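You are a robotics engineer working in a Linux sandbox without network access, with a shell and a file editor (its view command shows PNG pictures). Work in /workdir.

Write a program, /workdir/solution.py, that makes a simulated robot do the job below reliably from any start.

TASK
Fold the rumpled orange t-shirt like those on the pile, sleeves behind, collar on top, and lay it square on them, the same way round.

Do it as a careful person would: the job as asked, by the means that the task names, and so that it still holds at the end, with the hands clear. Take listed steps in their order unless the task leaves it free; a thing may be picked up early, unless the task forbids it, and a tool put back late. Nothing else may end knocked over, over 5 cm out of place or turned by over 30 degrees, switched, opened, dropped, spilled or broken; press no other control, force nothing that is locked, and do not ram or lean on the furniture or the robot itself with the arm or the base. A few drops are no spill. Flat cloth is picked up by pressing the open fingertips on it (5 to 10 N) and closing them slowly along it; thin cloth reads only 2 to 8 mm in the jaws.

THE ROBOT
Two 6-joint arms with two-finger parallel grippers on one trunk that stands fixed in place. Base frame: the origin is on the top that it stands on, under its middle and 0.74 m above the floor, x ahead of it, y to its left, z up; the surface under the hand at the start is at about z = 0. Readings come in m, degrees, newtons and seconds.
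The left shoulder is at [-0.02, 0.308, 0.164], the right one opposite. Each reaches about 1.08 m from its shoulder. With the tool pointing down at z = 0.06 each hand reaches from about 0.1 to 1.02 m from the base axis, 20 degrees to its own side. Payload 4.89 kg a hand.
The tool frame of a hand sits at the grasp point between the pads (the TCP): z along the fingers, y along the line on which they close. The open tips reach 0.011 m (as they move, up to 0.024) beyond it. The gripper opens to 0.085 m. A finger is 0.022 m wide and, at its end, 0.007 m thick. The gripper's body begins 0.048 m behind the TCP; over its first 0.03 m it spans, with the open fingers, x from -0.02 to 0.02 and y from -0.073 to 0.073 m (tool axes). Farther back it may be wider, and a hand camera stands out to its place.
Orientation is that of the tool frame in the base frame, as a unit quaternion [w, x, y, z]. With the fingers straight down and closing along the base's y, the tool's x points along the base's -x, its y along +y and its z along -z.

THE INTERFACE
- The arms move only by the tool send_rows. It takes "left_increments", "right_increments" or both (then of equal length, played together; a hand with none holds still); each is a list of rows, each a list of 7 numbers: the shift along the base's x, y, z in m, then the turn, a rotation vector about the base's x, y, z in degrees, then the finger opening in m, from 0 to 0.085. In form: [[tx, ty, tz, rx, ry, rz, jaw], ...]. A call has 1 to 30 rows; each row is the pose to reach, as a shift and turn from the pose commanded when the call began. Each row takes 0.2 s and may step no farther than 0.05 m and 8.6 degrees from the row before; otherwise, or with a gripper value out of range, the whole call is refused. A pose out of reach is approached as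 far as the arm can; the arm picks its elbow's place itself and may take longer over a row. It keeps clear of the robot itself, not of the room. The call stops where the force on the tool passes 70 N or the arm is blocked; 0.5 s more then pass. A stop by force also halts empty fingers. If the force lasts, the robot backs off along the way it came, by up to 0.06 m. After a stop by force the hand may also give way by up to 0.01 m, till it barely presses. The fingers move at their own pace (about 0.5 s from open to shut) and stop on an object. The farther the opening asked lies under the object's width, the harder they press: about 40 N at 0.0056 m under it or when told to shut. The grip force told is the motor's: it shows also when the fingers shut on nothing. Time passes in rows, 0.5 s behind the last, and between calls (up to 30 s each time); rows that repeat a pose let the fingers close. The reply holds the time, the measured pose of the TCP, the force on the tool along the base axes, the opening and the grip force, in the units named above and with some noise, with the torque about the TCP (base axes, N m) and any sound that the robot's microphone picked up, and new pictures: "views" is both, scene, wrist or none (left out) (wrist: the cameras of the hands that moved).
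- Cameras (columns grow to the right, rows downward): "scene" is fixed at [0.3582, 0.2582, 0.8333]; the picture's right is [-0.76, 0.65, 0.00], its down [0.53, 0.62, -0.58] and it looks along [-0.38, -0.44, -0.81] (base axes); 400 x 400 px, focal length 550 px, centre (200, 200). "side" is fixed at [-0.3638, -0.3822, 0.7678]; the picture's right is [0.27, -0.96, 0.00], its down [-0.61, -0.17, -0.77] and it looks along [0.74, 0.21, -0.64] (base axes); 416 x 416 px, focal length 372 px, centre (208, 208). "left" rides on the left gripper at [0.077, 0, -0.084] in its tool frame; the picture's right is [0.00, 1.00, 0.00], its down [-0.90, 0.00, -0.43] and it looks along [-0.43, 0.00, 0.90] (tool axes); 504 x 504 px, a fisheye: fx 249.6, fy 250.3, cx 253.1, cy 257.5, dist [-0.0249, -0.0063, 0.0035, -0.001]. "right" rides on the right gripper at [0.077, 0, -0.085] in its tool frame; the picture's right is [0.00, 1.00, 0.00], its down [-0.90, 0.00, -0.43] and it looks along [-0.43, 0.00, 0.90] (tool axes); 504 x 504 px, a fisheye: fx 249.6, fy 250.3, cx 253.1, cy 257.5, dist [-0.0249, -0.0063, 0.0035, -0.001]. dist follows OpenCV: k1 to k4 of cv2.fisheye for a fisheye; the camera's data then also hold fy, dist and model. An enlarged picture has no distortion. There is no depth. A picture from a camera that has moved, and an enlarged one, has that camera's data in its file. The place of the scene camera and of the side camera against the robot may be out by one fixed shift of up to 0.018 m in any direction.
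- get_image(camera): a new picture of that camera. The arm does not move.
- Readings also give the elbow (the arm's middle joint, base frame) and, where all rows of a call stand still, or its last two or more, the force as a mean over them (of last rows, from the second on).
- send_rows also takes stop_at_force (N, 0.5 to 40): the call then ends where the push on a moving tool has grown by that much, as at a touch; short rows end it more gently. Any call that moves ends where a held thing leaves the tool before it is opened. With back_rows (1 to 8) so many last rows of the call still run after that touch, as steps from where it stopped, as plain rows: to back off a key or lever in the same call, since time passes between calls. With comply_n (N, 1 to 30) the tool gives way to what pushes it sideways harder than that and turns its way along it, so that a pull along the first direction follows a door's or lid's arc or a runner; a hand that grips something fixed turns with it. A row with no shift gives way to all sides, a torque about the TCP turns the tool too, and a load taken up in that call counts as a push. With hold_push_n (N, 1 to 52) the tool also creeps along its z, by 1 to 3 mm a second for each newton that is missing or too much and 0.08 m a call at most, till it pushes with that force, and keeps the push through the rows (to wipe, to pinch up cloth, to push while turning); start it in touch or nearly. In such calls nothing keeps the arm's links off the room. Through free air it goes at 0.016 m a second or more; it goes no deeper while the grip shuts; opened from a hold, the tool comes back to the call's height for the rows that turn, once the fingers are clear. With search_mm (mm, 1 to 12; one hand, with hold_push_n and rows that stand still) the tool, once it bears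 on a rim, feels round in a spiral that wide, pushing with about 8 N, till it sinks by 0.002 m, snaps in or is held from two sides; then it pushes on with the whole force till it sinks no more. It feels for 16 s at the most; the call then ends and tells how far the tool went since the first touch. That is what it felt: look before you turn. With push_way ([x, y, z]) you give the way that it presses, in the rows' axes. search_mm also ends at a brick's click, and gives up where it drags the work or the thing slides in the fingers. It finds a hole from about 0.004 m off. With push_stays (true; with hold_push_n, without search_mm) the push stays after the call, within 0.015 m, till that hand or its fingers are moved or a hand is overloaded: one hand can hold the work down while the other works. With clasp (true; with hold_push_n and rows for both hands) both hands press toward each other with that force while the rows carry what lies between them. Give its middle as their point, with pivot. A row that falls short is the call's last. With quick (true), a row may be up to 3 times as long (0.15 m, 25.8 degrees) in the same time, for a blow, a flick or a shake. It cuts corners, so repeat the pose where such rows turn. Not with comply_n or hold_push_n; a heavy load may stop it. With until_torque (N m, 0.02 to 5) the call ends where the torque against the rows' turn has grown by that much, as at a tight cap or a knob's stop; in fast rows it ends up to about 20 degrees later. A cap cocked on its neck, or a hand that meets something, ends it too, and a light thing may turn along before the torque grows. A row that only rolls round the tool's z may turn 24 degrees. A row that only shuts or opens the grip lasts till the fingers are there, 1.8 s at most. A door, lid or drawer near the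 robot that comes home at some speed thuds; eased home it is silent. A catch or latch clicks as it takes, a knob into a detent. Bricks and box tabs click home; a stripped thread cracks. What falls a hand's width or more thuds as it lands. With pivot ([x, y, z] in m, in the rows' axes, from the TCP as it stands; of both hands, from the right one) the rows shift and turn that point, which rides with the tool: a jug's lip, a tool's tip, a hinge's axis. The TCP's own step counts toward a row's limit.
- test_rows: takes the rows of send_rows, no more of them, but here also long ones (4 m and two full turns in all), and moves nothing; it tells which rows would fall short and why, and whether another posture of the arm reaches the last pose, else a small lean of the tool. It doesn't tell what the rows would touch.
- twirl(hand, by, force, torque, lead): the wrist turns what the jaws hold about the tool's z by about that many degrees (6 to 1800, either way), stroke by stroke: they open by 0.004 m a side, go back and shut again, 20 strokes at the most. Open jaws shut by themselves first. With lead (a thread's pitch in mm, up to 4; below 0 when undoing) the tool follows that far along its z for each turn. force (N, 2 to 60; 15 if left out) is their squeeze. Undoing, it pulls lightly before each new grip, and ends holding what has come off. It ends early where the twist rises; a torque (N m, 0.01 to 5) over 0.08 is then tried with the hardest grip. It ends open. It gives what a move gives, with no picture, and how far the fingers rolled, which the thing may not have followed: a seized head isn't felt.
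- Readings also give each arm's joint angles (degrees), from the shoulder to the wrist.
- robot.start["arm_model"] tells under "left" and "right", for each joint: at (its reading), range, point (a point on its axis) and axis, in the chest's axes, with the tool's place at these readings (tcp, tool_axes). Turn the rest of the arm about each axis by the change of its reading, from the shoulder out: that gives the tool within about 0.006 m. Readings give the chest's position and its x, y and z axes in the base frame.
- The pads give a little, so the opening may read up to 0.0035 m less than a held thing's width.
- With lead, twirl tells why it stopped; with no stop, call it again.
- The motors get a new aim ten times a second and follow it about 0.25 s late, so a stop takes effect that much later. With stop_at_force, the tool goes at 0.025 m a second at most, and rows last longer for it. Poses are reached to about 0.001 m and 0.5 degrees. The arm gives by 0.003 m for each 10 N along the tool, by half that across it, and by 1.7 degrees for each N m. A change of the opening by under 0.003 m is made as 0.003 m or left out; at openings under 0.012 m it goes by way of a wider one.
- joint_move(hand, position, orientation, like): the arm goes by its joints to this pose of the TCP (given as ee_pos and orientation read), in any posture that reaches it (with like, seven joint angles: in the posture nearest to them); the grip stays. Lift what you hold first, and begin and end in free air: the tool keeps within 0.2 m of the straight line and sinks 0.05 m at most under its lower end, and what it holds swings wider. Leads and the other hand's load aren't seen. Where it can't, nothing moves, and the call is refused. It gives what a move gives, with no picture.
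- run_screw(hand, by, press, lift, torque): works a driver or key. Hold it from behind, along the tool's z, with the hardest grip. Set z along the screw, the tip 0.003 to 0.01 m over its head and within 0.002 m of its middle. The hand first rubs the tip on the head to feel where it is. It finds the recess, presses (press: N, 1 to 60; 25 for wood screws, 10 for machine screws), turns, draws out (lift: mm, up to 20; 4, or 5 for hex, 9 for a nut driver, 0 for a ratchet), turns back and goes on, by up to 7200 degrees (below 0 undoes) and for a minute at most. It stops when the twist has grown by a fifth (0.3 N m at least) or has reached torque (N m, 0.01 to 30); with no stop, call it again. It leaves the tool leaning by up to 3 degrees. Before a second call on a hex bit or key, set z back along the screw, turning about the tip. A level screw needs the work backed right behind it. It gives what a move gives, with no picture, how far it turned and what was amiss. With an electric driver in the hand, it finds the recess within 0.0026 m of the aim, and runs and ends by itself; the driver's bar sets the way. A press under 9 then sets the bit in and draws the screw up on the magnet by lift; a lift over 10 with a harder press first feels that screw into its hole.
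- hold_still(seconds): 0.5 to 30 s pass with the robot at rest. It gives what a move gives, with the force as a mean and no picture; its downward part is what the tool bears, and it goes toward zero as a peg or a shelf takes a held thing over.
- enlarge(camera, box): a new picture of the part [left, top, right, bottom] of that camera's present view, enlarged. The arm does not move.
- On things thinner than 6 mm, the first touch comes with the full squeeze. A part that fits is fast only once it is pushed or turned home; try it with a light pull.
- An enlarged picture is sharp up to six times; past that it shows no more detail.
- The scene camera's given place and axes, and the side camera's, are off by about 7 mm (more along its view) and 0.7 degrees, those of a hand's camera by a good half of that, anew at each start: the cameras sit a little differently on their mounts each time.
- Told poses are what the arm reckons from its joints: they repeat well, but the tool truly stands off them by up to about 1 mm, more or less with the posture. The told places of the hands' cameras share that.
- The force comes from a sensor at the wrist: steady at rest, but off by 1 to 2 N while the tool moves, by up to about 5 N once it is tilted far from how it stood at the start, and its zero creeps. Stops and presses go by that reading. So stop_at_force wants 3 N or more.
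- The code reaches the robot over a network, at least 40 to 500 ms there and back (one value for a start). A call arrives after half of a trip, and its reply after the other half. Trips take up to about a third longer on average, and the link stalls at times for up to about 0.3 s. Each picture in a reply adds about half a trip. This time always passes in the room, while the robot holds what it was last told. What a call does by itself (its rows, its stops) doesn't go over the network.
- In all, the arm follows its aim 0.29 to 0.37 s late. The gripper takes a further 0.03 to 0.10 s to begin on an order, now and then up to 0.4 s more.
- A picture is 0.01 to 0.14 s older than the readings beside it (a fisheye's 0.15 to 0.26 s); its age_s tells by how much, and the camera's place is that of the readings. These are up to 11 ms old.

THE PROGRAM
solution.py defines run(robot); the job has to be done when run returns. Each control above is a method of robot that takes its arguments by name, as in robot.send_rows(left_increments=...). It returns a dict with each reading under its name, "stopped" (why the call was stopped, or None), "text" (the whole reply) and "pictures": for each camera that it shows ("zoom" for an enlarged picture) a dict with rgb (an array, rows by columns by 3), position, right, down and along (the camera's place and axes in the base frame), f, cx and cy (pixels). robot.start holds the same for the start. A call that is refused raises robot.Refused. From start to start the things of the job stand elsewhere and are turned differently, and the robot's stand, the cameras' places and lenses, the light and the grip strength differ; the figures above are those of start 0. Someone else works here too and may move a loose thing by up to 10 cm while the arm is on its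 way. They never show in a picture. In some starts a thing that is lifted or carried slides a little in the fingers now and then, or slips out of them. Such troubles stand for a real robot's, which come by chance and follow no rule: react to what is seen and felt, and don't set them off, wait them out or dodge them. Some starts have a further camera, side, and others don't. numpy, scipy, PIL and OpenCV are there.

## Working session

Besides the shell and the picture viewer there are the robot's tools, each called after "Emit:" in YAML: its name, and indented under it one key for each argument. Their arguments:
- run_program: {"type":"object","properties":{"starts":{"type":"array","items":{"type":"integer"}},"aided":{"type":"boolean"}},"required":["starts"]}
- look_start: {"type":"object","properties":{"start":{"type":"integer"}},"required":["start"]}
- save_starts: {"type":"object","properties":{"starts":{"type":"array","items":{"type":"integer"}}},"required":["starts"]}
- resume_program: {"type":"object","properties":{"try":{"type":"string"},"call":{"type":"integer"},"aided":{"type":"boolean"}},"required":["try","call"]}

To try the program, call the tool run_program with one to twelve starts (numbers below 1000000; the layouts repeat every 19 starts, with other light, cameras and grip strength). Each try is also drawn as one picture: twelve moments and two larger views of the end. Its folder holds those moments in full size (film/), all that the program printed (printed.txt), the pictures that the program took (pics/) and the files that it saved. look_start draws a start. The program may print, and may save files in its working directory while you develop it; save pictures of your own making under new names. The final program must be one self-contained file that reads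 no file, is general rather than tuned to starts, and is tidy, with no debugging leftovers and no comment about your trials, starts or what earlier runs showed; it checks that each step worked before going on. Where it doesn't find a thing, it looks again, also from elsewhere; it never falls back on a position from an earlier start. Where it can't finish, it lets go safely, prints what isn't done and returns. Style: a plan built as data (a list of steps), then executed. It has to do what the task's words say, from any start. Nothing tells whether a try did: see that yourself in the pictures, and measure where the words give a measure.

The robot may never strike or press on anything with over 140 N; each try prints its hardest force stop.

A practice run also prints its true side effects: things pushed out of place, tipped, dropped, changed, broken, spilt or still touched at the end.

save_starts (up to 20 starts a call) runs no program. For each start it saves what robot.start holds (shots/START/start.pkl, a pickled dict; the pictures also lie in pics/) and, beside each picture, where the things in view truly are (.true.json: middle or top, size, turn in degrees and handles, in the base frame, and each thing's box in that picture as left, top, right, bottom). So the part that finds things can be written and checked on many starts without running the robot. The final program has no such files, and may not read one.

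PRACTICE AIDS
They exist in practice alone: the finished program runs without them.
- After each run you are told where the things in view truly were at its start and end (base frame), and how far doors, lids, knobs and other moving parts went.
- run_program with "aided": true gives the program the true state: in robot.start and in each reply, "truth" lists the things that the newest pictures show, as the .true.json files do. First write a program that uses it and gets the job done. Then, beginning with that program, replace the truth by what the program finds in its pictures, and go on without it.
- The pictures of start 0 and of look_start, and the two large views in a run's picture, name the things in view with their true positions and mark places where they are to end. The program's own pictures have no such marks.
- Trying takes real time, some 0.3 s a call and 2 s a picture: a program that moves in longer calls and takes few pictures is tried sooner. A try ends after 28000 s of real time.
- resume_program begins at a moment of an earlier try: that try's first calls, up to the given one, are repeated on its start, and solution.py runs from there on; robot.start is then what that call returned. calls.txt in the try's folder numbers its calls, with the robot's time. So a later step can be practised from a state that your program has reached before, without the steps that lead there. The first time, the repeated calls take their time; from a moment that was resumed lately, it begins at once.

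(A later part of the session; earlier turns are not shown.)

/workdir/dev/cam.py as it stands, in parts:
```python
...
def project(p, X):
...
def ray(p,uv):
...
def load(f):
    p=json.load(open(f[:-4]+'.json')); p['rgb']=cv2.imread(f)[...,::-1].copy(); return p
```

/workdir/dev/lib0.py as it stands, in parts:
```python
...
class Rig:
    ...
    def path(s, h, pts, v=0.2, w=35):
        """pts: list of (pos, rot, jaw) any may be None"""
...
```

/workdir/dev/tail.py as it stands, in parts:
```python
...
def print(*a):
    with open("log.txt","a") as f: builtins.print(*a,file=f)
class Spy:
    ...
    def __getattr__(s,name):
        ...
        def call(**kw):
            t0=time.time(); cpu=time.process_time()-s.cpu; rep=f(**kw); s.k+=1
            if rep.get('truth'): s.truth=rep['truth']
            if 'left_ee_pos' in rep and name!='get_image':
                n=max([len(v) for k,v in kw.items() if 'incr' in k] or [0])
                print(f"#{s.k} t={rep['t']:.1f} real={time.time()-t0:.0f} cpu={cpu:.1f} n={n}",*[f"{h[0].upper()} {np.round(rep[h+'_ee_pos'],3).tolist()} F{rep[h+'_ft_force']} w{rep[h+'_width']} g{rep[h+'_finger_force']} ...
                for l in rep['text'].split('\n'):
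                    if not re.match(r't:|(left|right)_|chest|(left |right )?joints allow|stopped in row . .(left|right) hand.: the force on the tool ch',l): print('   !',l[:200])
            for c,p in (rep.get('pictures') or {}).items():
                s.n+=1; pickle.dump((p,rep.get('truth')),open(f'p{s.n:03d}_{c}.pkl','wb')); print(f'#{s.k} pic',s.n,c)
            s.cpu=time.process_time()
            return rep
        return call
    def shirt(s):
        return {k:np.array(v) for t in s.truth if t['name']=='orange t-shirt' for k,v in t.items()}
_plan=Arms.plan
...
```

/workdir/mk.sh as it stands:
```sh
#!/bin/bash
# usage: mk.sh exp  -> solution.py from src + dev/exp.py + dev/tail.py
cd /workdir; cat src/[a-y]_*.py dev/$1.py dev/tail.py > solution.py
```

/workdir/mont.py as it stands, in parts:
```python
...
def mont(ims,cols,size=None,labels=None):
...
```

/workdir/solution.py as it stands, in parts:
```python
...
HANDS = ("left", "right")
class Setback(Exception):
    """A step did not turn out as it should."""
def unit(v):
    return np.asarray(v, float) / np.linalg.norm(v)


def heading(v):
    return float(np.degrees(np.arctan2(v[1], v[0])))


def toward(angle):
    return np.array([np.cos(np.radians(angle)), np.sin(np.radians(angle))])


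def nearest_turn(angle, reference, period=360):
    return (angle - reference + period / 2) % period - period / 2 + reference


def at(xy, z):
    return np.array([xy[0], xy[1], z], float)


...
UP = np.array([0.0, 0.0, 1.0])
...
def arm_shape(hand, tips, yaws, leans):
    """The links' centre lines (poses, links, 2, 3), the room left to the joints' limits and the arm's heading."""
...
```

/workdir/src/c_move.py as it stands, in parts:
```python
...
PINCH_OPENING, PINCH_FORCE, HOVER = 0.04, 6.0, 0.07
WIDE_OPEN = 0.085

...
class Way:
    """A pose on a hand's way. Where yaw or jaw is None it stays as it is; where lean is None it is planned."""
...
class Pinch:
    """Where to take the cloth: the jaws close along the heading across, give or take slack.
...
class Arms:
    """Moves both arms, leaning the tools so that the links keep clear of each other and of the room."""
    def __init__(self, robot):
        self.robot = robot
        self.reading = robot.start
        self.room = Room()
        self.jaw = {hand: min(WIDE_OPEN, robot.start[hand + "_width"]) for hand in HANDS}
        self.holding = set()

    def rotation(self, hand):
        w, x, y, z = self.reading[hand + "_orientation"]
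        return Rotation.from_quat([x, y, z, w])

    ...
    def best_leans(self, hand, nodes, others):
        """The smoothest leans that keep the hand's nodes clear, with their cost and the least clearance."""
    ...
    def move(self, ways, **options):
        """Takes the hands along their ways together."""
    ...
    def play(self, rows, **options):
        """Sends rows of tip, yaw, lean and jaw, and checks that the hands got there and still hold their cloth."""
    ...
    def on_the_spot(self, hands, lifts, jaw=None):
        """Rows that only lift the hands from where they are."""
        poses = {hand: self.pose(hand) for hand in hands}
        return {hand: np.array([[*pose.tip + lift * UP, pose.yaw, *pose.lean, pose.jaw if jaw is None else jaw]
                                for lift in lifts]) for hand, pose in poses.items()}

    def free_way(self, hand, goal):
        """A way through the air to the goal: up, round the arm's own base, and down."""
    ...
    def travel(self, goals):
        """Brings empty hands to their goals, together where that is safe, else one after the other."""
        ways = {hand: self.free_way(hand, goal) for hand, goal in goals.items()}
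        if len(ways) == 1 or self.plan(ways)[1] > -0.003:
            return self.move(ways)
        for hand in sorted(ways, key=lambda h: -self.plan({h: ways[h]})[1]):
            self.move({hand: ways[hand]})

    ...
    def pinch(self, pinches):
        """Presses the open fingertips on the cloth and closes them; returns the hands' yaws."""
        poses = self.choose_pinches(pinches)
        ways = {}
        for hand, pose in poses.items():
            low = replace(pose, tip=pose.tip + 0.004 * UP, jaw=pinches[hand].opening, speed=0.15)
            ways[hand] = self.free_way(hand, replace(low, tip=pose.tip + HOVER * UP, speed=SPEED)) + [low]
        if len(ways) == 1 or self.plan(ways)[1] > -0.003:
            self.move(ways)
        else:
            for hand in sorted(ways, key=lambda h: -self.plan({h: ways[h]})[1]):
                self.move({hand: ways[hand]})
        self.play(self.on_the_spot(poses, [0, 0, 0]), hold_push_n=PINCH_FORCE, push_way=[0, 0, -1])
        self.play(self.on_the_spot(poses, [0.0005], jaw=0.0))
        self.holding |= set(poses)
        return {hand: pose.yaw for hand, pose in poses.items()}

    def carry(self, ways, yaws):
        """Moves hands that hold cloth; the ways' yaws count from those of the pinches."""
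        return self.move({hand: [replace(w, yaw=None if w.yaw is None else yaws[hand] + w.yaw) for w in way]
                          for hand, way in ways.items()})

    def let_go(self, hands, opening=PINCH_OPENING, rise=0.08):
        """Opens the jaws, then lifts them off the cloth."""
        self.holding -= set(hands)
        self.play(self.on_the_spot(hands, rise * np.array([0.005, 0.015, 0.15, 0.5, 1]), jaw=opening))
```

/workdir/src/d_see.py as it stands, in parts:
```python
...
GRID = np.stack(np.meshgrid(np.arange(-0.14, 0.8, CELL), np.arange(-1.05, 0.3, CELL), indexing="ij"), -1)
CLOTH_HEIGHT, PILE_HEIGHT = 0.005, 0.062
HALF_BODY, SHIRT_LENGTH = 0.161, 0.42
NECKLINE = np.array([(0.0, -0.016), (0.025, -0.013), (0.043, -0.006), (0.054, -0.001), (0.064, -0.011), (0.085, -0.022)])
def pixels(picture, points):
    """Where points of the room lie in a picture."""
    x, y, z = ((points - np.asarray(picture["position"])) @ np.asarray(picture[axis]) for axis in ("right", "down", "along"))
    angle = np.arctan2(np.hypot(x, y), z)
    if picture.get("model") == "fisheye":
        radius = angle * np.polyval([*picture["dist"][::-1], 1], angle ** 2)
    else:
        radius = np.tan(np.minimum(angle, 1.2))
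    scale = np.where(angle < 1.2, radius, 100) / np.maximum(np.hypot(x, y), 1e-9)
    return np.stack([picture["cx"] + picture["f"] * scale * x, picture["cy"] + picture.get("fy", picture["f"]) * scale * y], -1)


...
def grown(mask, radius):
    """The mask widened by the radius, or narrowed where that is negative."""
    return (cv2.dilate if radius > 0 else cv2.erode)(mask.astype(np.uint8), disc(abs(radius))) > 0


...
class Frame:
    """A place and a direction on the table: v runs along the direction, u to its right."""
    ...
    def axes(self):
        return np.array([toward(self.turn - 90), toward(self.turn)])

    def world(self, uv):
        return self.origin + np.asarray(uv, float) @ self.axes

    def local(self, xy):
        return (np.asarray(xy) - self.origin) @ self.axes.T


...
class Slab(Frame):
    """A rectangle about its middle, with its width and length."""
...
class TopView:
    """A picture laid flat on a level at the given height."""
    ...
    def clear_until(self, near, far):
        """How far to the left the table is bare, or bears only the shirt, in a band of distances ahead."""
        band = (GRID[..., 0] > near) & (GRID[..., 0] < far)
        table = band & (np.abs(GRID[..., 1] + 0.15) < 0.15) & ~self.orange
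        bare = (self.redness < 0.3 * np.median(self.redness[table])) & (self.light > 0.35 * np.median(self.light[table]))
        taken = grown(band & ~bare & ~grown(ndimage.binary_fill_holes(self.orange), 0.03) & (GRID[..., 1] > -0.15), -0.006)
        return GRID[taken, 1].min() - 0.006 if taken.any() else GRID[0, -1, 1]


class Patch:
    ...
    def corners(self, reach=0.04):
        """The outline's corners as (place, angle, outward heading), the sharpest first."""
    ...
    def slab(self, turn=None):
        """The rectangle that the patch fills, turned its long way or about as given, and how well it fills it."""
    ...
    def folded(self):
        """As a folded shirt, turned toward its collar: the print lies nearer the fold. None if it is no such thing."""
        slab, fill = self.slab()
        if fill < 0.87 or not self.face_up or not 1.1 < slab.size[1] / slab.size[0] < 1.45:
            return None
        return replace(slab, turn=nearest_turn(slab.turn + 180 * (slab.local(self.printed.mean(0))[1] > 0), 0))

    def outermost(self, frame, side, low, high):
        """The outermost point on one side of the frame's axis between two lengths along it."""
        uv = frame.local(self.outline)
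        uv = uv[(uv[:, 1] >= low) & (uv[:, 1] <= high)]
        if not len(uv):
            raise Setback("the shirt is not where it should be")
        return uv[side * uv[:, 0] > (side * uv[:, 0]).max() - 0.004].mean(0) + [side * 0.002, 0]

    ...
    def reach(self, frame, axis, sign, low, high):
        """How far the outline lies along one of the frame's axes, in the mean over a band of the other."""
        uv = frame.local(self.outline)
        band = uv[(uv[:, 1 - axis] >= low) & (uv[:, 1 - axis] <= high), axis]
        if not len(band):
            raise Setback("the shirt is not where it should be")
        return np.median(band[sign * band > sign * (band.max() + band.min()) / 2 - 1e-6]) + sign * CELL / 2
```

```bash
cd /workdir; python3 - <<'E'
s=open('src/d_see.py').read()
s=s.replace('''bare = (self.redness < 0.3 * np.median(self.redness[table])) & (self.light > 0.35 * np.median(self.light[table]))
        taken = grown(band & ~bare & ~grown(ndimage.binary_fill_holes(self.orange), 0.03) & (GRID[..., 1] > -0.15), -0.006)''',
'''light, greyish = self.light / np.median(self.light[table]), self.redness > 0.3 * np.median(self.redness[table])
        thing = greyish & ((light < 0.33) | (light > 0.75)) & ~grown(ndimage.binary_fill_holes(self.orange), 0.02)
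        taken = grown(band & thing & (GRID[..., 1] > -0.15), -0.006)''')
open('src/d_see.py','w').write(s)
s=open('src/c_move.py').read()
s=s.replace('''        self.holding |= set(poses)
        return {hand: pose.yaw for hand, pose in poses.items()}

    def carry(self, ways, yaws):
        """Moves hands that hold cloth; the ways' yaws count from those of the pinches."""
        return self.move({hand: [replace(w, yaw=None if w.yaw is None else yaws[hand] + w.yaw) for w in way]
                          for hand, way in ways.items()})
''','''        self.holding.update({hand: pose.yaw for hand, pose in poses.items()})
        self.check_grips()

    def check_grips(self):
        for hand in self.holding:
            if self.reading[hand + "_width"] < THINNEST_CLOTH:
                raise Setback(f"the {hand} hand holds no cloth")

    def carry(self, ways):
        """Moves hands that hold cloth; the ways' yaws count from those of the pinches."""
        self.move({hand: [replace(w, yaw=None if w.yaw is None else self.holding[hand] + w.yaw) for w in way]
                   for hand, way in ways.items()})
        self.check_grips()
''')
s=s.replace("self.holding = set()","self.holding = {}")
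s=s.replace("closes them; returns the hands' yaws.","closes them.")
s=s.replace("WIDE_OPEN = 0.085","WIDE_OPEN, THINNEST_CLOTH = 0.085, 0.001")
i=s.index("    def let_go")
s=s[:i]+'''    def let_go(self, opening=PINCH_OPENING, sweep=(0.0, 0.0)):
        """Opens the jaws and draws them off the cloth, first along the level sweep and then up."""
        rows = self.on_the_spot(self.holding, [0.0005, 0.001, 0.006, 0.02, 0.045, 0.07], jaw=opening)
        self.holding = {}
        for table in rows.values():
            table[:, :2] += np.outer([0, 0, 0.5, 0.9, 1, 1], sweep)
        self.play(rows)
'''
open('src/c_move.py','w').write(s)
E
cat > src/e_job.py <<'E'


# ---------------------------------------------------------------- the job

AXIS = 103.0                  # the heading from hem to neck at which both hands reach all of the spread shirt
LEVEL = np.zeros(2)
CAMERA_OFFSET = 0.077
BEND = 0.009                  # the cloth that a fold's rounding takes
PILE_MARGIN = 0.007           # the pile is met this far outside its top's outline
PUSH_LEAN, PUSH_REACH = 15.0, 0.008


def by_hand(one, other):
    """Shares two pinches out between the hands."""
    left, right = sorted((one, other), key=lambda pinch: -pinch.spot @ toward(55))
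    return {"left": left, "right": right}


def arc(start, end, rise, landing, lean, speed=0.16):
    """The ways that roll a pinched edge over from start to end, the fingers at last pointing back at the fold."""
    back = unit(start - end)
    return [Way(at(start + (end - start) * (1 - np.cos(t)) / 2, 0.01 + (landing - 0.01) * t / np.pi + rise * np.sin(t)), 0,
                liked=tuple(back * lean * min(1, t / 2.5)), speed=speed) for t in np.radians([40, 75, 110, 145, 180])]


def push_ways(pile, way, distance):
    """The ways of two open fingertips that slide the pile straight by its lowest shirt."""
    ahead = toward(way)
    face = pile.origin - ahead * (np.abs(pile.axes @ ahead) @ pile.size / 2 + PILE_MARGIN + PUSH_REACH)
    lean = tuple(PUSH_LEAN * ahead)
    return [Way(at(face - 0.025 * ahead, 0.115), liked=lean), Way(at(face - 0.02 * ahead, -0.002), liked=lean, speed=0.18),
            Way(at(face + distance * ahead, -0.002), liked=lean, speed=0.11),
            Way(at(face + (distance - 0.02) * ahead, 0.005), liked=lean, speed=0.1),
            Way(at(face + (distance - 0.025) * ahead, 0.115), liked=lean)]


class Job:
    """What is known of the table, and the steps that work on it."""

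    def __init__(self, robot):
        self.robot, self.arms = robot, Arms(robot)
        self.pile = self.home = self.cloth = self.shirt = self.packet = self.neck_place = None

    # ---- looking

    def parked(self, hand):
        spot = (self.arms.room.wall - 0.26, 0.12, 0.3) if hand == "left" else (self.arms.room.wall - 0.22, -0.76, 0.22)
        return Way(np.array(spot), 0.0, LEVEL, WIDE_OPEN)

    def picture(self, hand):
        return self.robot.get_image(camera=hand)["pictures"][hand]

    @staticmethod
    def above(spot, height=0.3):
        """The pose that puts a hand's camera over a spot."""
        return Way(at(np.asarray(spot) + [CAMERA_OFFSET, 0], height), 0.0, None, WIDE_OPEN)

    def note_pile(self, pile):
        self.pile = pile
        self.arms.room.boxes["pile"] = (pile.origin, pile.turn - 90, np.array([*pile.size / 2 + PILE_MARGIN, PILE_HEIGHT]))

    def find_pile(self, spots):
        """Looks down on one spot after the other until the pile shows squarely under the camera."""
        spots = list(spots)
        for _ in range(len(spots) + 3):
            if not spots:
                break
            spot = spots.pop(0)
            self.arms.travel({"right": self.above(spot, 0.28)})
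            view = TopView(self.picture("right"), PILE_HEIGHT)
            for pile in filter(None, (patch.folded() for patch in view.patches() if patch.whole)):
                if self.packet is None or np.linalg.norm(pile.origin - self.packet.origin) > 0.1:
                    self.note_pile(pile)
                    if np.linalg.norm(pile.origin - spot) < 0.04:
                        return
                    spots.insert(0, pile.origin)
                    break
        raise Setback("the pile is not to be seen")

    def look(self, hand="right", spot=None):
        """Finds the shirt's outline from above; where it is cut off or missing, looks again from elsewhere."""
        wall = self.arms.room.wall
        spots = [np.array([wall - 0.3, -0.26]) if spot is None else spot, np.array([0.2, -0.12]), np.array([0.33, -0.5])]
        for _ in range(4):
            if not spots:
                break
            goals = {hand: self.above(spots.pop(0), 0.35)}
            other = HANDS[hand == "left"]
            if other not in self.arms.holding:
                goals[other] = self.parked(other)
            self.arms.travel(goals)
            patches = TopView(self.picture(hand), CLOTH_HEIGHT).patches(self.pile)
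            if patches and (patches[0].whole or self.arms.holding):
                self.cloth = patches[0]
                return self.cloth
            if patches:
                spots.insert(0, patches[0].middle)
        raise Setback("the shirt is not to be seen")

    def survey(self):
        views = [TopView(self.robot.start["pictures"][hand], 0) for hand in HANDS]
        walls = [wall for wall in (view.wall() for view in views) if wall is not None]
        room = self.arms.room
        room.wall = float(np.mean(walls)) + 0.003 if walls else 0.75
        self.arms.travel({"left": self.above((room.wall - 0.27, -0.04)), "right": self.above((0.16, -0.66), 0.28)})
        view = TopView(self.picture("left"), 0)
        for name, near, far, height in (("clutter", 0.38, 0.24, 0.09), ("tall clutter", 0.2, 0.0, 0.25)):
            edge = view.clear_until(room.wall - near, room.wall - max(far, 0.04))
            room.boxes[name] = (np.array([room.wall - (near + far) / 2, edge + 0.3]), 0, np.array([(near - far) / 2, 0.3, height]))
        self.neck_place = np.array([room.wall - 0.32, min(-0.04, room.boxes["clutter"][0][1] - 0.3 - 0.07)])
        self.find_pile([(0.16, -0.66), (0.35, -0.75), (0.35, -0.45)])

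    # ---- spreading

    def shake_out(self):
        """Lifts the shirt by a corner, takes the corner that hangs lowest too, and lays it down stretched between both."""
        arms, wall = self.arms, self.arms.room.wall
        cloth = self.look("left", np.array([0.22, -0.14]))
        tip, _, out = max(cloth.corners(), key=lambda c: np.linalg.norm(c[0] - cloth.middle) - c[1] / 2500 + 0.03 * toward(45) @ toward(c[2]))
        spot, across = tip - 0.036 * toward(out), out + 27
        landing, end = np.array([0.17, -0.11]), np.array([wall - 0.07, -0.37])
        drag = unit(end - landing)
        turn = nearest_turn(heading(drag) + 180 - across, 0)
        trail = [Way(at(spot, 0.18), 0), Way(at(landing - 0.02 * drag, 0.48), turn),
                 Way(at(landing + 0.03 * drag, 0.41), turn), Way(at(end, 0.05), turn)]
        arms.pinch({"left": Pinch(spot, across, slack=1, later=trail)})
        arms.carry({"left": trail})

        cloth = self.look("right", np.array([0.2, -0.24]))
        far = cloth.outline[np.linalg.norm(cloth.outline - end, axis=1).argmax()]
        spot = far + 0.004 * unit(end - far)
        held, line = np.array([wall - 0.05, -0.27]), toward(15)
        raised = [Way(at(spot, 0.13), 0), Way(at(held - 0.4 * line, 0.36), 30, np.array([-26.0, 0]))]
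        later = [Way(at(held - 0.43 * line, 0.33), 30), Way(at((wall - 0.52, -0.1), 0.02), 30)]
        arms.pinch({"right": Pinch(spot, heading(drag) + 127, later=raised + later)})
        arms.carry({"left": [Way(at(end, 0.13), turn), Way(at(held, 0.36), turn + 25)], "right": raised})
        pose = arms.pose("right")
        arms.play({"right": np.array([[*pose.tip - at(0.045 * line, 0), pose.yaw, *pose.lean, 0]])}, stop_at_force=3)
        span = np.linalg.norm(arms.tip("left") - arms.tip("right")) - 0.008
        frame = Frame(self.neck_place, AXIS)
        ends = {"left": (held, frame.world((span / 2, 0))), "right": (held - span * line, frame.world((-span / 2, 0)))}
        arms.carry({hand: [Way(at(a + 0.1 * (b - a), 0.29)), Way(at(b, 0.12)), Way(at(b, 0.015))] for hand, (a, b) in ends.items()})
        arms.let_go()

    def hem_shows(self):
        return self.cloth.hem() is not None

    def spread(self):
        """Lifts the shirt clear by its hem and lays it out at full length, its neck first."""
        hem = self.cloth.hem(AXIS)
        goal, turn = Frame(self.neck_place, AXIS), nearest_turn(AXIS - hem.turn, 0)
        pinches = []
        for side in (-1, 1):
            spot = hem.world((side * (hem.size[0] / 2 - 0.015), 0.008))
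            u = side * min(0.134, hem.size[0] / 2 - 0.018)
            top = goal.world((u, -0.015))
            pinches.append(Pinch(spot, hem.turn - 90, slack=45, later=[
                Way(at(spot + (top - spot) / 4, 0.2), 0), Way(at(top, 0.45), turn),
                Way(at(goal.world((u, -0.035)), 0.42), turn, speed=0.1), Way(at(goal.world((u, -0.385)), 0.05), turn),
                Way(at(goal.world((u, -0.425)), 0.012), turn, speed=0.15)]))
        self.fold(by_hand(*pinches))

    def fold(self, pinches, opening=PINCH_OPENING, sweep=(0.0, 0.0)):
        self.arms.pinch(pinches)
        self.arms.carry({hand: pinch.later for hand, pinch in pinches.items()})
        self.arms.let_go(opening, sweep)

    def measure(self, turn):
        """Finds the neck, and the hem's distance from it along the heading."""
        neck, misfit = self.cloth.neck(Frame(self.cloth.middle, turn))
        frame = Frame(neck, turn)
        self.shirt = Slab(neck, turn, np.array([2 * HALF_BODY, -self.cloth.reach(frame, 1, -1, -0.06, 0.06)]))
        return misfit < 0.002 and self.shirt.size[1] > SHIRT_LENGTH - 0.02

    def sides(self, low=-0.39, high=-0.24):
        return np.array([self.cloth.reach(self.shirt, 0, side, low, high) for side in (-1, 1)])

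    def lies_flat(self):
        hem = self.cloth.hem(AXIS)
        if hem is None or self.cloth.face_up or not self.measure(hem.turn):
            return False
        self.measure(self.shirt.turn + np.degrees(self.sides().mean() / 0.315))
        return np.ptp(self.sides()) > 2 * HALF_BODY - 0.04

    # ---- folding

    def fold_side(self, side):
        """Folds one side in, with its sleeve, to the width of the shirts on the pile."""
        shirt, cloth, line = self.shirt, self.cloth, self.pile.size[0] / 2 + 0.002
        corner = np.array([cloth.reach(shirt, 0, side, 0.015 - shirt.size[1], 0.05 - shirt.size[1]),
                           cloth.reach(shirt, 1, -1, *sorted((side * 0.09, side * 0.13))) + 0.016])
        pinches = []
        for (u, v), landing in ((corner, 0.017), (cloth.outermost(shirt, side, -0.2, -0.05), 0.024)):
            flap = side * u - 0.023 - line
            start = side * u - 0.008
            spot, end = shirt.world((side * start, v)), shirt.world((side * (line - flap + BEND), v))
            pinches.append(Pinch(spot, shirt.turn - 90, slack=20, opening=0.03,
                                 later=arc(spot, end, min(0.06, 0.55 * flap), landing, 48)))
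        self.fold(by_hand(*pinches), 0.03, -side * 0.03 * shirt.axes[0])

    def sides_folded(self, *sides):
        if not self.measure(self.shirt.turn):
            return False
        reaches = [side * self.cloth.reach(self.shirt, 0, side, v, v + 0.03) for side in sides for v in np.arange(-0.4, -0.06, 0.03)]
        print("   reaches", np.round(reaches, 3).tolist(), "length %.3f" % self.shirt.size[1])  # DEV
        return max(reaches) < self.pile.size[0] / 2 + 0.04

    def fold_up(self):
        """Folds the hem up to the shoulders."""
        self.measure(self.shirt.turn + np.degrees(self.sides(-0.41, -0.3).mean() / 0.355))
        shirt, line = self.shirt, -self.pile.size[1] - 0.004
        pinches = []
        for side, edge in zip((-1, 1), self.sides(-0.41, -0.37)):
            u = edge - side * 0.02
            hem = self.cloth.reach(shirt, 1, -1, u - 0.012, u + 0.012)
            flap = line - hem - 0.028
            spot, end = shirt.world((u, hem + 0.01)), shirt.world((u, line + flap - 1.5 * BEND))
            pinches.append(Pinch(spot, shirt.turn, slack=10, height=0.007, opening=0.036, later=arc(spot, end, 0.07, 0.028, 40)))
        self.fold(by_hand(*pinches), 0.036, 0.025 * shirt.axes[1])

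    def is_packet(self):
        self.packet, fill = self.cloth.slab(self.shirt.turn)
        print("   packet", self.packet, fill)  # DEV
        return fill > 0.8 and np.abs(self.packet.size - self.pile.size).max() < 0.045

    # ---- stacking

    def push(self, way, distance):
        """Slides the pile along a heading."""
        if distance < 0:
            way, distance = way + 180, -distance
        if distance < 0.008:
            return
        arms, ways = self.arms, push_ways(self.pile, way, distance)
        del arms.room.boxes["pile"]
        swing = arm_shape("right", ways[1].tip[None], [0.0], [LEVEL])[2][0]
        options = []
        for yaw in (nearest_turn(way, swing), nearest_turn(way + 180, swing)):
            first = replace(ways[0], yaw=yaw, jaw=0.08, lean=np.outer([8, 16, 24, 32], toward(way)))
            nodes = arms.nodes({"right": ways[1:]}, {"left": arms.pose("left"), "right": first})
            for node in nodes["right"]:
                node.lean = first.lean
            planned, cost, _ = arms.best_leans("right", nodes["right"], nodes["left"])
            options.append((cost + abs(yaw - arms.pose("right").yaw) / 120, planned))
        planned = min(options, key=lambda option: option[0])[1]
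        arms.move({"right": arms.free_way("right", planned[0]) + planned[1:]})
        self.note_pile(replace(self.pile, origin=self.pile.origin + distance * toward(way)))

    def fetch_pile(self):
        """Slides the pile out to where both hands reach it."""
        self.arms.travel({"left": self.parked("left")})
        self.find_pile([self.pile.origin])
        self.home = self.home or self.pile
        goal = np.array([min(0.36, self.arms.room.wall - 0.265), -0.47])
        for axis, way in ((1, self.pile.turn), (0, self.pile.turn - 90)):
            self.push(way, self.pile.local(goal)[axis])
        self.find_pile([self.pile.origin])

    def stack(self):
        """Takes the packet by both shoulders through all its layers and lays it over the pile from its fold on."""
        arms, packet, pile = self.arms, self.packet, self.pile
        top = packet.size[1] / 2
        length, turn = packet.size[1] - 0.025, nearest_turn(pile.turn + 180 - packet.turn, 0)
        pinches = []
        for side in (-1, 1):
            u = side * (packet.size[0] / 2 - 0.02)
            v = self.cloth.reach(packet, 1, 1, u - 0.01, u + 0.01) - 0.016
            lift = [Way(at(packet.world((u, v - length * share)), z), 0) for share, z in ((0.2, 0.09), (0.6, 0.17), (0.95, length + 0.03))]
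            goal = v - 0.008
            lay = [Way(at(pile.world((-u, -top + 0.005)), PILE_HEIGHT + length + 0.035), turn)]
            lay += [Way(at(pile.world((-u, -top + (goal + top) * share)), PILE_HEIGHT + z), turn, speed=0.1)
                    for share, z in ((0.03, length + 0.005), (0.3, 0.86 * length), (0.7, 0.5 * length), (0.93, 0.06), (1, 0.026))]
            pinches.append(Pinch(packet.world((u, v)), packet.turn, slack=10, height=0.012, opening=0.05,
                                 later=lift + [Way(lift[-1].tip + (PILE_HEIGHT + 0.005) * UP, 0)] + lay))
        self.fold(by_hand(*pinches), 0.04, 0.02 * pile.axes[1])

    def return_pile(self):
        """Slides the pile back to where it stood."""
        self.arms.travel({"left": self.parked("left"), "right": self.above(self.pile.origin, 0.28)})
        self.picture("right")
        for axis, way in ((0, self.home.turn - 90), (1, self.home.turn)):
            self.push(way, -self.home.local(self.pile.origin)[axis])
        self.arms.travel({"right": self.above(self.pile.origin, 0.28)})
        self.picture("right")
E
cat > dev/e10.py <<'E'

def trial(robot,fake=False):
    j=Job(robot); j.survey(); print(j.arms.room,j.pile)
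    j.shake_out(); j.look(); print('hem',j.hem_shows())
    j.spread(); j.look(); print('flat',j.lies_flat(),j.shirt,j.sides()); robot.mark(j,'flat')
    j.fold_side(1); j.look(); print('far',j.sides_folded(1)); robot.mark(j,'far')
    j.fold_side(-1); j.look(); print('near',j.sides_folded(-1,1)); robot.mark(j,'near')
    j.fold_up(); j.look(spot=j.shirt.world((0,-0.11))); print('packet',j.is_packet()); robot.mark(j,'packet')
    j.fetch_pile(); print(j.home,j.pile); robot.mark(j,'fetched')
    j.stack(); j.return_pile()
E
python3 - <<'E'
s=open('/workdir/dev/tail.py').read()
s=s.replace("    def shirt(s):","    def mark(s,j,name): print('MARK',name,'call',s.k)\n    def shirt(s):")
s=s.replace("print(f'#{s.k} pic',s.n,c)","print(f'#{s.k} pic',s.n,c,*[(t['centre'],t.get('yaw')) for t in rep.get('truth') or [] if 'folded' in t['name'] and abs(p['position'][2]-0.387)<0.02])")
open('/workdir/dev/tail.py','w').write(s)
E
cat > dev/fake2.py <<'E'
"""kinematic fake with drawn pictures: the cloth jumps to the ideal state after each release"""
import numpy as np, cv2, sys
import fake, solution as S
from cam import ray
from scipy.spatial.transform import Rotation as Rot
class Fake2(fake.Fake):
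    def __init__(s,n):
        super().__init__(n); T=s.start['truth']; s.stage=0; s.closed=set()
        sh=[t for t in T if t['name']=='orange t-shirt'][0]; s.heap=S.Frame(np.array(sh['centre'][:2]),S.heading(np.subtract(sh['neck'],sh['centre']))-187)
        P=[t for t in T if 'folded' in t['name']]; t=max(P,key=lambda t:t['centre'][2]) if P else dict(centre=[0.15,-0.68,0],yaw=-90)
        s.pile=S.Frame(np.array(t['centre'][:2]),t['yaw']+90); s.W=0.65 if n in (2,6,8,13,15,16,17) else 0.6; s.edge=0.015 if n in (3,9) else s.W-0.535; s.job=None
    def send_rows(s,views='none',**kw):
        r=super().send_rows(views,**kw)
        c={h for h in S.HANDS if r[h+'_width']<0.005}
        if s.closed and not c: s.stage+=1
        s.closed=c; return r
    def shape(s):
        if s.stage==0 and not s.closed: return s.heap.world([(-.11,.085),(-.01,.1),(.1,.03),(.11,-.04),(.03,-.11),(-.04,-.1)]),False
        if s.stage==0: return np.array([(s.W-.07,-.37),(.27,-.36),(.17,-.17),(.27,-.13),(.33,-.15)]),False
        F=S.Frame(s.job.neck_place,S.AXIS); neck=[(-u,v) for u,v in S.NECKLINE[::-1]]+[tuple(p) for p in S.NECKLINE]
        if s.stage==1: return F.world([(-.24,0),(.24,0),(.16,-.08),(.152,-.27),(-.152,-.27),(-.16,-.08)]),False
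        full=np.array([(.145,-.047),(.19,-.09),(.205,-.13),(.19,-.18),(.163,-.175),(.148,-.43)]); cut=np.array([(.09,-.025),(.09,-.43)])
        if s.stage<5: return F.world(neck+list(full if s.stage==2 else cut)+list(((full if s.stage<4 else cut)*[-1,1])[::-1])),False
        if s.stage==5: return F.world(neck+[(.09,-.025),(.09,-.22),(-.09,-.22),(-.09,-.025)]),False
        return None,False
    def get_image(s,camera):
        p=dict(s.start['pictures'][camera]); w,x,y,z=s.now[camera+'_orientation']; R=Rot.from_quat([x,y,z,w])
        p.update(position=s.now[camera+'_ee_pos']+R.apply([.077,0,-.085]),right=R.apply([0,1,0]),down=R.apply([-.903,0,-.43]),along=R.apply([-.43,0,.903]))
        uv=np.stack(np.meshgrid(np.arange(504.),np.arange(504.)),-1); d=ray(p,uv); X=p['position']+d*(-p['position'][2]/np.minimum(d[...,2],-1e-3))[...,None]
        im=np.zeros((504,504,3),np.uint8); im[:]=(140,165,145); im[X[...,0]>s.W]=(170,165,150)
        im[(abs(X[...,0]-s.W+.32)<.06)&(X[...,1]>s.edge)]=30; im[(abs(X[...,0]-s.W+.1)<.1)&(X[...,1]>s.edge+.1)]=190
        def poly(P,z,c):
            P=np.vstack([np.linspace(a,b,12) for a,b in zip(P,np.roll(P,-1,0))]); q=S.pixels(p,np.c_[P,np.full(len(P),z)])
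            if abs(q).max()<3000: cv2.fillPoly(im,[(q*16).astype(np.int32)],c,cv2.LINE_AA,4)
        P,_=s.shape()
        if P is not None: poly(P,0.005,(205,125,45))
        if s.job.home is not None: s.pile=s.job.pile
        poly(s.pile.world([(-.086,-.107),(.086,-.107),(.086,.107),(-.086,.107)]),0.062,(205,125,45)); poly(s.pile.world([(-.04,-.06),(.04,-.06),(.04,-.05),(-.04,-.05)]),0.062,(150,60,170))
        p['rgb']=im; return dict(s.now,pictures={camera:p})
E
cat > /tmp/f.py <<'E'
import sys,os; sys.path[:0]=['/workdir','/workdir/dev']
os.makedirs('/tmp/fk',exist_ok=True); os.chdir('/tmp/fk')
import solution as S, fake2, traceback
init=S.Job.__init__
for n in map(int,sys.argv[1:]):
    open('log.txt','w').close(); F=fake2.Fake2(n)
    def i2(s,r): init(s,r); F.job=s
    S.Job.__init__=i2
    try: S.trial(S.Spy(F),fake=True)
    except Exception: S.print(traceback.format_exc())
    print('==',n,'t=%.0f'%F.now['t']); print(open('log.txt').read().replace('F[0.0, 0.0, 0.0] ','').replace(' g0.0','').replace('   ! \n',''))
E
./mk.sh e10; time python3 /tmp/f.py 0 | grep -v '^#'
```

```text
== 0 t=87
Room(wall=0.5990000000000006, boxes={'clutter': (array([0.289, 0.368]), 0, array([0.07, 0.3 , 0.09])), 'tall clutter': (array([0.499, 0.466]), 0, array([0.1 , 0.3 , 0.25])), 'pile': (array([ 0.15 , -0.682]), np.float64(-90.0), array([0.0935, 0.1155, 0.062 ]))}) Slab(origin=array([ 0.15 , -0.682]), turn=np.float64(0.0), size=array([0.173, 0.217]))
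hem True
flat True Slab(origin=array([ 0.27871698, -0.0391325 ]), turn=np.float64(103.0349608708361), size=array([0.322     , 0.43202484])) [-0.15554403  0.15556023]
MARK flat call 28
   least -0.014
   clearance -0.014 right node 0/6 other [ 0.4  -0.44  0.09] -56 [24. 32.]
   clearance -0.014 left node 0/6 other [ 0.28 -0.17  0.09] -76 [40.  8.]
   least -0.014
   clearance -0.059 right node 2/6 other [ 0.39 -0.38  0.18] -39 [16. 16.]
   least -0.014
   clearance -0.014 left node 0/6 other [ 0.28 -0.17  0.09] -76 [40.  8.]
   least -0.014
   clearance -0.014 left node 0/6 other [ 0.28 -0.17  0.09] -76 [40.  8.]
   reaches [0.091, 0.091, 0.09, 0.091, 0.091, 0.092, 0.092, 0.092, 0.091, 0.092, 0.091, 0.091] length 0.432
far True
MARK far call 36
   reaches [0.091, 0.091, 0.091, 0.092, 0.091, 0.091, 0.091, 0.091, 0.09, 0.091, 0.091, 0.091, 0.091, 0.091, 0.09, 0.091, 0.091, 0.092, 0.092, 0.092, 0.091, 0.092, 0.091, 0.091] length 0.432
near True
MARK near call 43
   least -0.033
   clearance -0.033 left node 10/11 joint [ 0.44 -0.43  0.08] -166 [-0. -0.]
   clearance -0.012 right node 10/11 other [ 0.3  -0.47  0.08] 3 [0. 0.]
   least -0.033
   clearance -0.033 left node 10/11 joint [ 0.44 -0.43  0.08] -166 [-0. -0.]
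   least -0.033
   clearance -0.033 left node 10/11 joint [ 0.44 -0.43  0.08] -166 [-0. -0.]
Traceback (most recent call last):
  File "/tmp/f.py", line 9, in <module>
    try: S.trial(S.Spy(F),fake=True)
         ~~~~~~~^^^^^^^^^^^^^^^^^^^^
  File "/workdir/solution.py", line 880, in trial
    j.fold_up(); j.look(spot=j.shirt.world((0,-0.11))); print('packet',j.is_packet()); robot.mark(j,'packet')
    ~~~~~~~~~^^
  File "/workdir/solution.py", line 807, in fold_up
    self.fold(by_hand(*pinches), 0.036, 0.025 * shirt.axes[1])
    ~~~~~~~~~^^^^^^^^^^^^^^^^^^^^^^^^^^^^^^^^^^^^^^^^^^^^^^^^^
  File "/workdir/solution.py", line 752, in fold
    self.arms.pinch(pinches)
    ~~~~~~~~~~~~~~~^^^^^^^^^
  File "/workdir/solution.py", line 361, in pinch
    self.move({hand: ways[hand]})
    ~~~~~~~~~^^^^^^^^^^^^^^^^^^^^
  File "/workdir/solution.py", line 260, in move
    raise Setback("there is no clear way for the arms")
solution.Setback: there is no clear way for the arms


real	0m6.198s
user	0m5.931s
sys	0m0.322s
```

```bash
cd /workdir; python3 - <<'E'
s=open('src/e_job.py').read()
s=s.replace('''def arc(start, end, rise, landing, lean, speed=0.16):''','''def arc(start, end, rise, landing, lean, twist=0.0):''')
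s=s.replace('''rise * np.sin(t)), 0,
                liked=tuple(back * lean * min(1, t / 2.5)), speed=speed)''','''rise * np.sin(t)),
                twist * t / np.pi, liked=tuple(back * lean * min(1, t / 2.5)), speed=0.16)''')
i=s.index("        for side, edge in zip((-1, 1), self.sides(-0.41, -0.37)):"); j=s.index("    def is_packet")
s=s[:i]+'''        for side, edge in zip((-1, 1), self.sides(-0.41, -0.37)):
            hem = self.cloth.reach(shirt, 1, -1, edge - side * 0.02 - 0.012, edge - side * 0.02 + 0.012)
            flap = line - hem - 0.028
            spot = shirt.world((edge - side * 0.013, hem + 0.014))
            end = shirt.world((edge - side * 0.016, line + flap - 1.5 * BEND))
            pinches.append(Pinch(spot, shirt.turn + side * 38, slack=4, height=0.007, opening=0.036,
                                 later=arc(spot, end, 0.07, 0.028, 35, twist=-side * 70)))
        self.fold(by_hand(*pinches), 0.036, 0.025 * shirt.axes[1])

'''+s[j:]
open('src/e_job.py','w').write(s)
s=open('src/c_move.py').read()
i=s.index("    def let_go")
s=s[:i]+'''    def let_go(self, opening=PINCH_OPENING, sweep=(0.0, 0.0)):
        """Opens the jaws and draws them off the cloth, first along the level sweep and then up."""
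        hands, self.holding = list(self.holding), {}
        self.play(self.on_the_spot(hands, [0.0005], jaw=opening))
        poses = {hand: self.pose(hand) for hand in hands}
        self.move({hand: [Way(pose.tip + at(0.7 * np.array(sweep), 0.012), liked=tuple(pose.lean), speed=0.12),
                          Way(pose.tip + at(sweep, 0.07), liked=tuple(pose.lean / 2))] for hand, pose in poses.items()})
'''
open('src/c_move.py','w').write(s)
s=open('dev/fake2.py').read()
s=s.replace("else dict(centre=[0.15,-0.68,0],yaw=-90)","else dict(centre=[0.15,-0.68,0],yaw=-90)\n        K={0:(.121,-.683,-106),13:(.159,-.631,-98),16:(.226,-.602,-71),2:(.146,-.652,-75),3:(.17,-.738,-104),7:(.063,-.622,-89),1:(.07,-.74,-70),4:(.07,-.65,-110),5:(.22,-.74,-70),9:(.22,-.61,-110),10:(.1,-.63,-70)}\n        if n in K: t=dict(centre=K[n],yaw=K[n][2])")
open('dev/fake2.py','w').write(s)
E
./mk.sh e10; time python3 /tmp/f.py 0 3 16 | grep -v '^#\|reaches\|^Room\|MARK\|^flat'
```

```text
== 0 t=163
hem True
far True
near True
   least -0.011
   clearance -0.011 left node 10/11 joint [ 0.45 -0.43  0.08] -124 [-5. -7.]
   least -0.020
   clearance -0.020 left node 10/11 other [ 0.45 -0.43  0.08] -124 [-5. -7.]
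   least -0.011
   clearance -0.011 left node 10/11 joint [ 0.45 -0.43  0.08] -124 [-5. -7.]
   packet Slab(origin=array([ 0.30497382, -0.15135214]), turn=np.float64(102.51124440355804), size=array([0.18378315, 0.21533182])) 0.9623402585927147
packet True
   least -0.003
   clearance -0.003 right node 10/14 own [ 0.09 -0.67 -0.  ] -16 [ 8. -2.]
Slab(origin=array([ 0.12078474, -0.68288053]), turn=np.float64(-16.0), size=array([0.17554704, 0.21690871])) Slab(origin=array([ 0.33381436, -0.4702226 ]), turn=np.float64(-16.0), size=array([0.17596721, 0.21682209]))

== 3 t=171
hem True
far True
   least -0.004
   clearance -0.004 left node 9/9 mast [ 0.11 -0.22  0.01] -96 [ -4. -32.]
   least -0.007
   clearance -0.007 left node 8/9 other [ 0.11 -0.22  0.07] -96 [ -4. -32.]
   least -0.004
   clearance -0.004 left node 9/9 mast [ 0.11 -0.22  0.01] -96 [ -4. -32.]
   least -0.004
   clearance -0.004 left node 0/5 mast [ 0.11 -0.22  0.01] -96 [ -4. -32.]
near True
   least -0.020
   clearance -0.020 left node 10/11 joint [ 0.45 -0.44  0.08] -124 [-5. -7.]
   least -0.020
   clearance -0.020 left node 10/11 joint [ 0.45 -0.44  0.08] -124 [-5. -7.]
   least -0.020
   clearance -0.020 left node 10/11 joint [ 0.45 -0.44  0.08] -124 [-5. -7.]
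   least -0.009
   clearance -0.009 left node 0/8 joint [ 0.45 -0.44  0.01] -124 [-5. -7.]
   packet Slab(origin=array([ 0.30175534, -0.16349422]), turn=np.float64(102.51785720251425), size=array([0.18392231, 0.21520964])) 0.9607432395187805
packet True
Slab(origin=array([ 0.1699301 , -0.73826953]), turn=np.float64(-14.0), size=array([0.17621678, 0.2174009 ])) Slab(origin=array([ 0.33116103, -0.47028948]), turn=np.float64(-14.0), size=array([0.17658848, 0.21694052]))
   least -0.016
   clearance -0.016 left node 9/9 tall clutter [ 0.35 -0.06  0.02] -177 [-16.  -1.]
   least -0.016
   clearance -0.016 left node 9/9 tall clutter [ 0.35 -0.06  0.02] -177 [-16.  -1.]
   least -0.016
   clearance -0.016 left node 9/9 tall clutter [ 0.35 -0.06  0.02] -177 [-16.  -1.]
   least -0.016
   clearance -0.016 left node 0/17 tall clutter [ 0.35 -0.06  0.02] -177 [-16.  -1.]

== 16 t=159
hem True
far True
near True
   least -0.018
   clearance -0.018 left node 10/11 joint [ 0.5  -0.43  0.08] -124 [ -9. -13.]
   least -0.018
   clearance -0.018 left node 10/11 other [ 0.5  -0.43  0.08] -124 [ -9. -13.]
   least -0.018
   clearance -0.018 left node 10/11 joint [ 0.5  -0.43  0.08] -124 [ -9. -13.]
   least -0.008
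   clearance -0.008 left node 0/8 joint [ 0.5  -0.43  0.01] -124 [ -9. -13.]
   packet Slab(origin=array([ 0.35697335, -0.15135158]), turn=np.float64(102.51213783713382), size=array([0.1837815 , 0.21533178])) 0.9623490852739942
packet True
   least -0.003
   clearance -0.003 right node 10/14 own [ 0.21 -0.61 -0.  ] 19 [30. 10.]
Slab(origin=array([ 0.22593078, -0.60234968]), turn=np.float64(19.0), size=array([0.17567502, 0.21711016])) Slab(origin=array([ 0.35999562, -0.47011246]), turn=np.float64(19.0), size=array([0.17545722, 0.21747611]))

real	0m22.581s
user	0m21.993s
sys	0m0.751s
```

```bash
cd /workdir; python3 - <<'E'
import sys,pickle; sys.path[:0]=['dev','.']
from cam import *; from mont import mont
s=pickle.load(open('shots/3/start.pkl','rb')); ims=[cv2.resize(s['pictures'][c]['rgb'][...,::-1],None,fx=1.6,fy=1.6) for c in ('side','left')]
for im,c in zip(ims,('side','left')):
    p=s['pictures'][c]
    for x in (0.4,0.45,0.5):
        P=np.array([[x,0.12,z] for z in np.arange(0,0.31,0.05)]); q=project(p,P)*1.6
        for k in q: cv2.circle(im,tuple(int(v) for v in k),2,(0,0,255),-1)
    for x in (0.22,0.28,0.34):
        P=np.array([[x,0.014,z] for z in np.arange(0,0.101,0.025)]); q=project(p,P)*1.6
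        for k in q: cv2.circle(im,tuple(int(v) for v in k),2,(255,255,0),-1)
cv2.imwrite('v/a.png',mont(ims,2))
E
```

```text
(no output)
```

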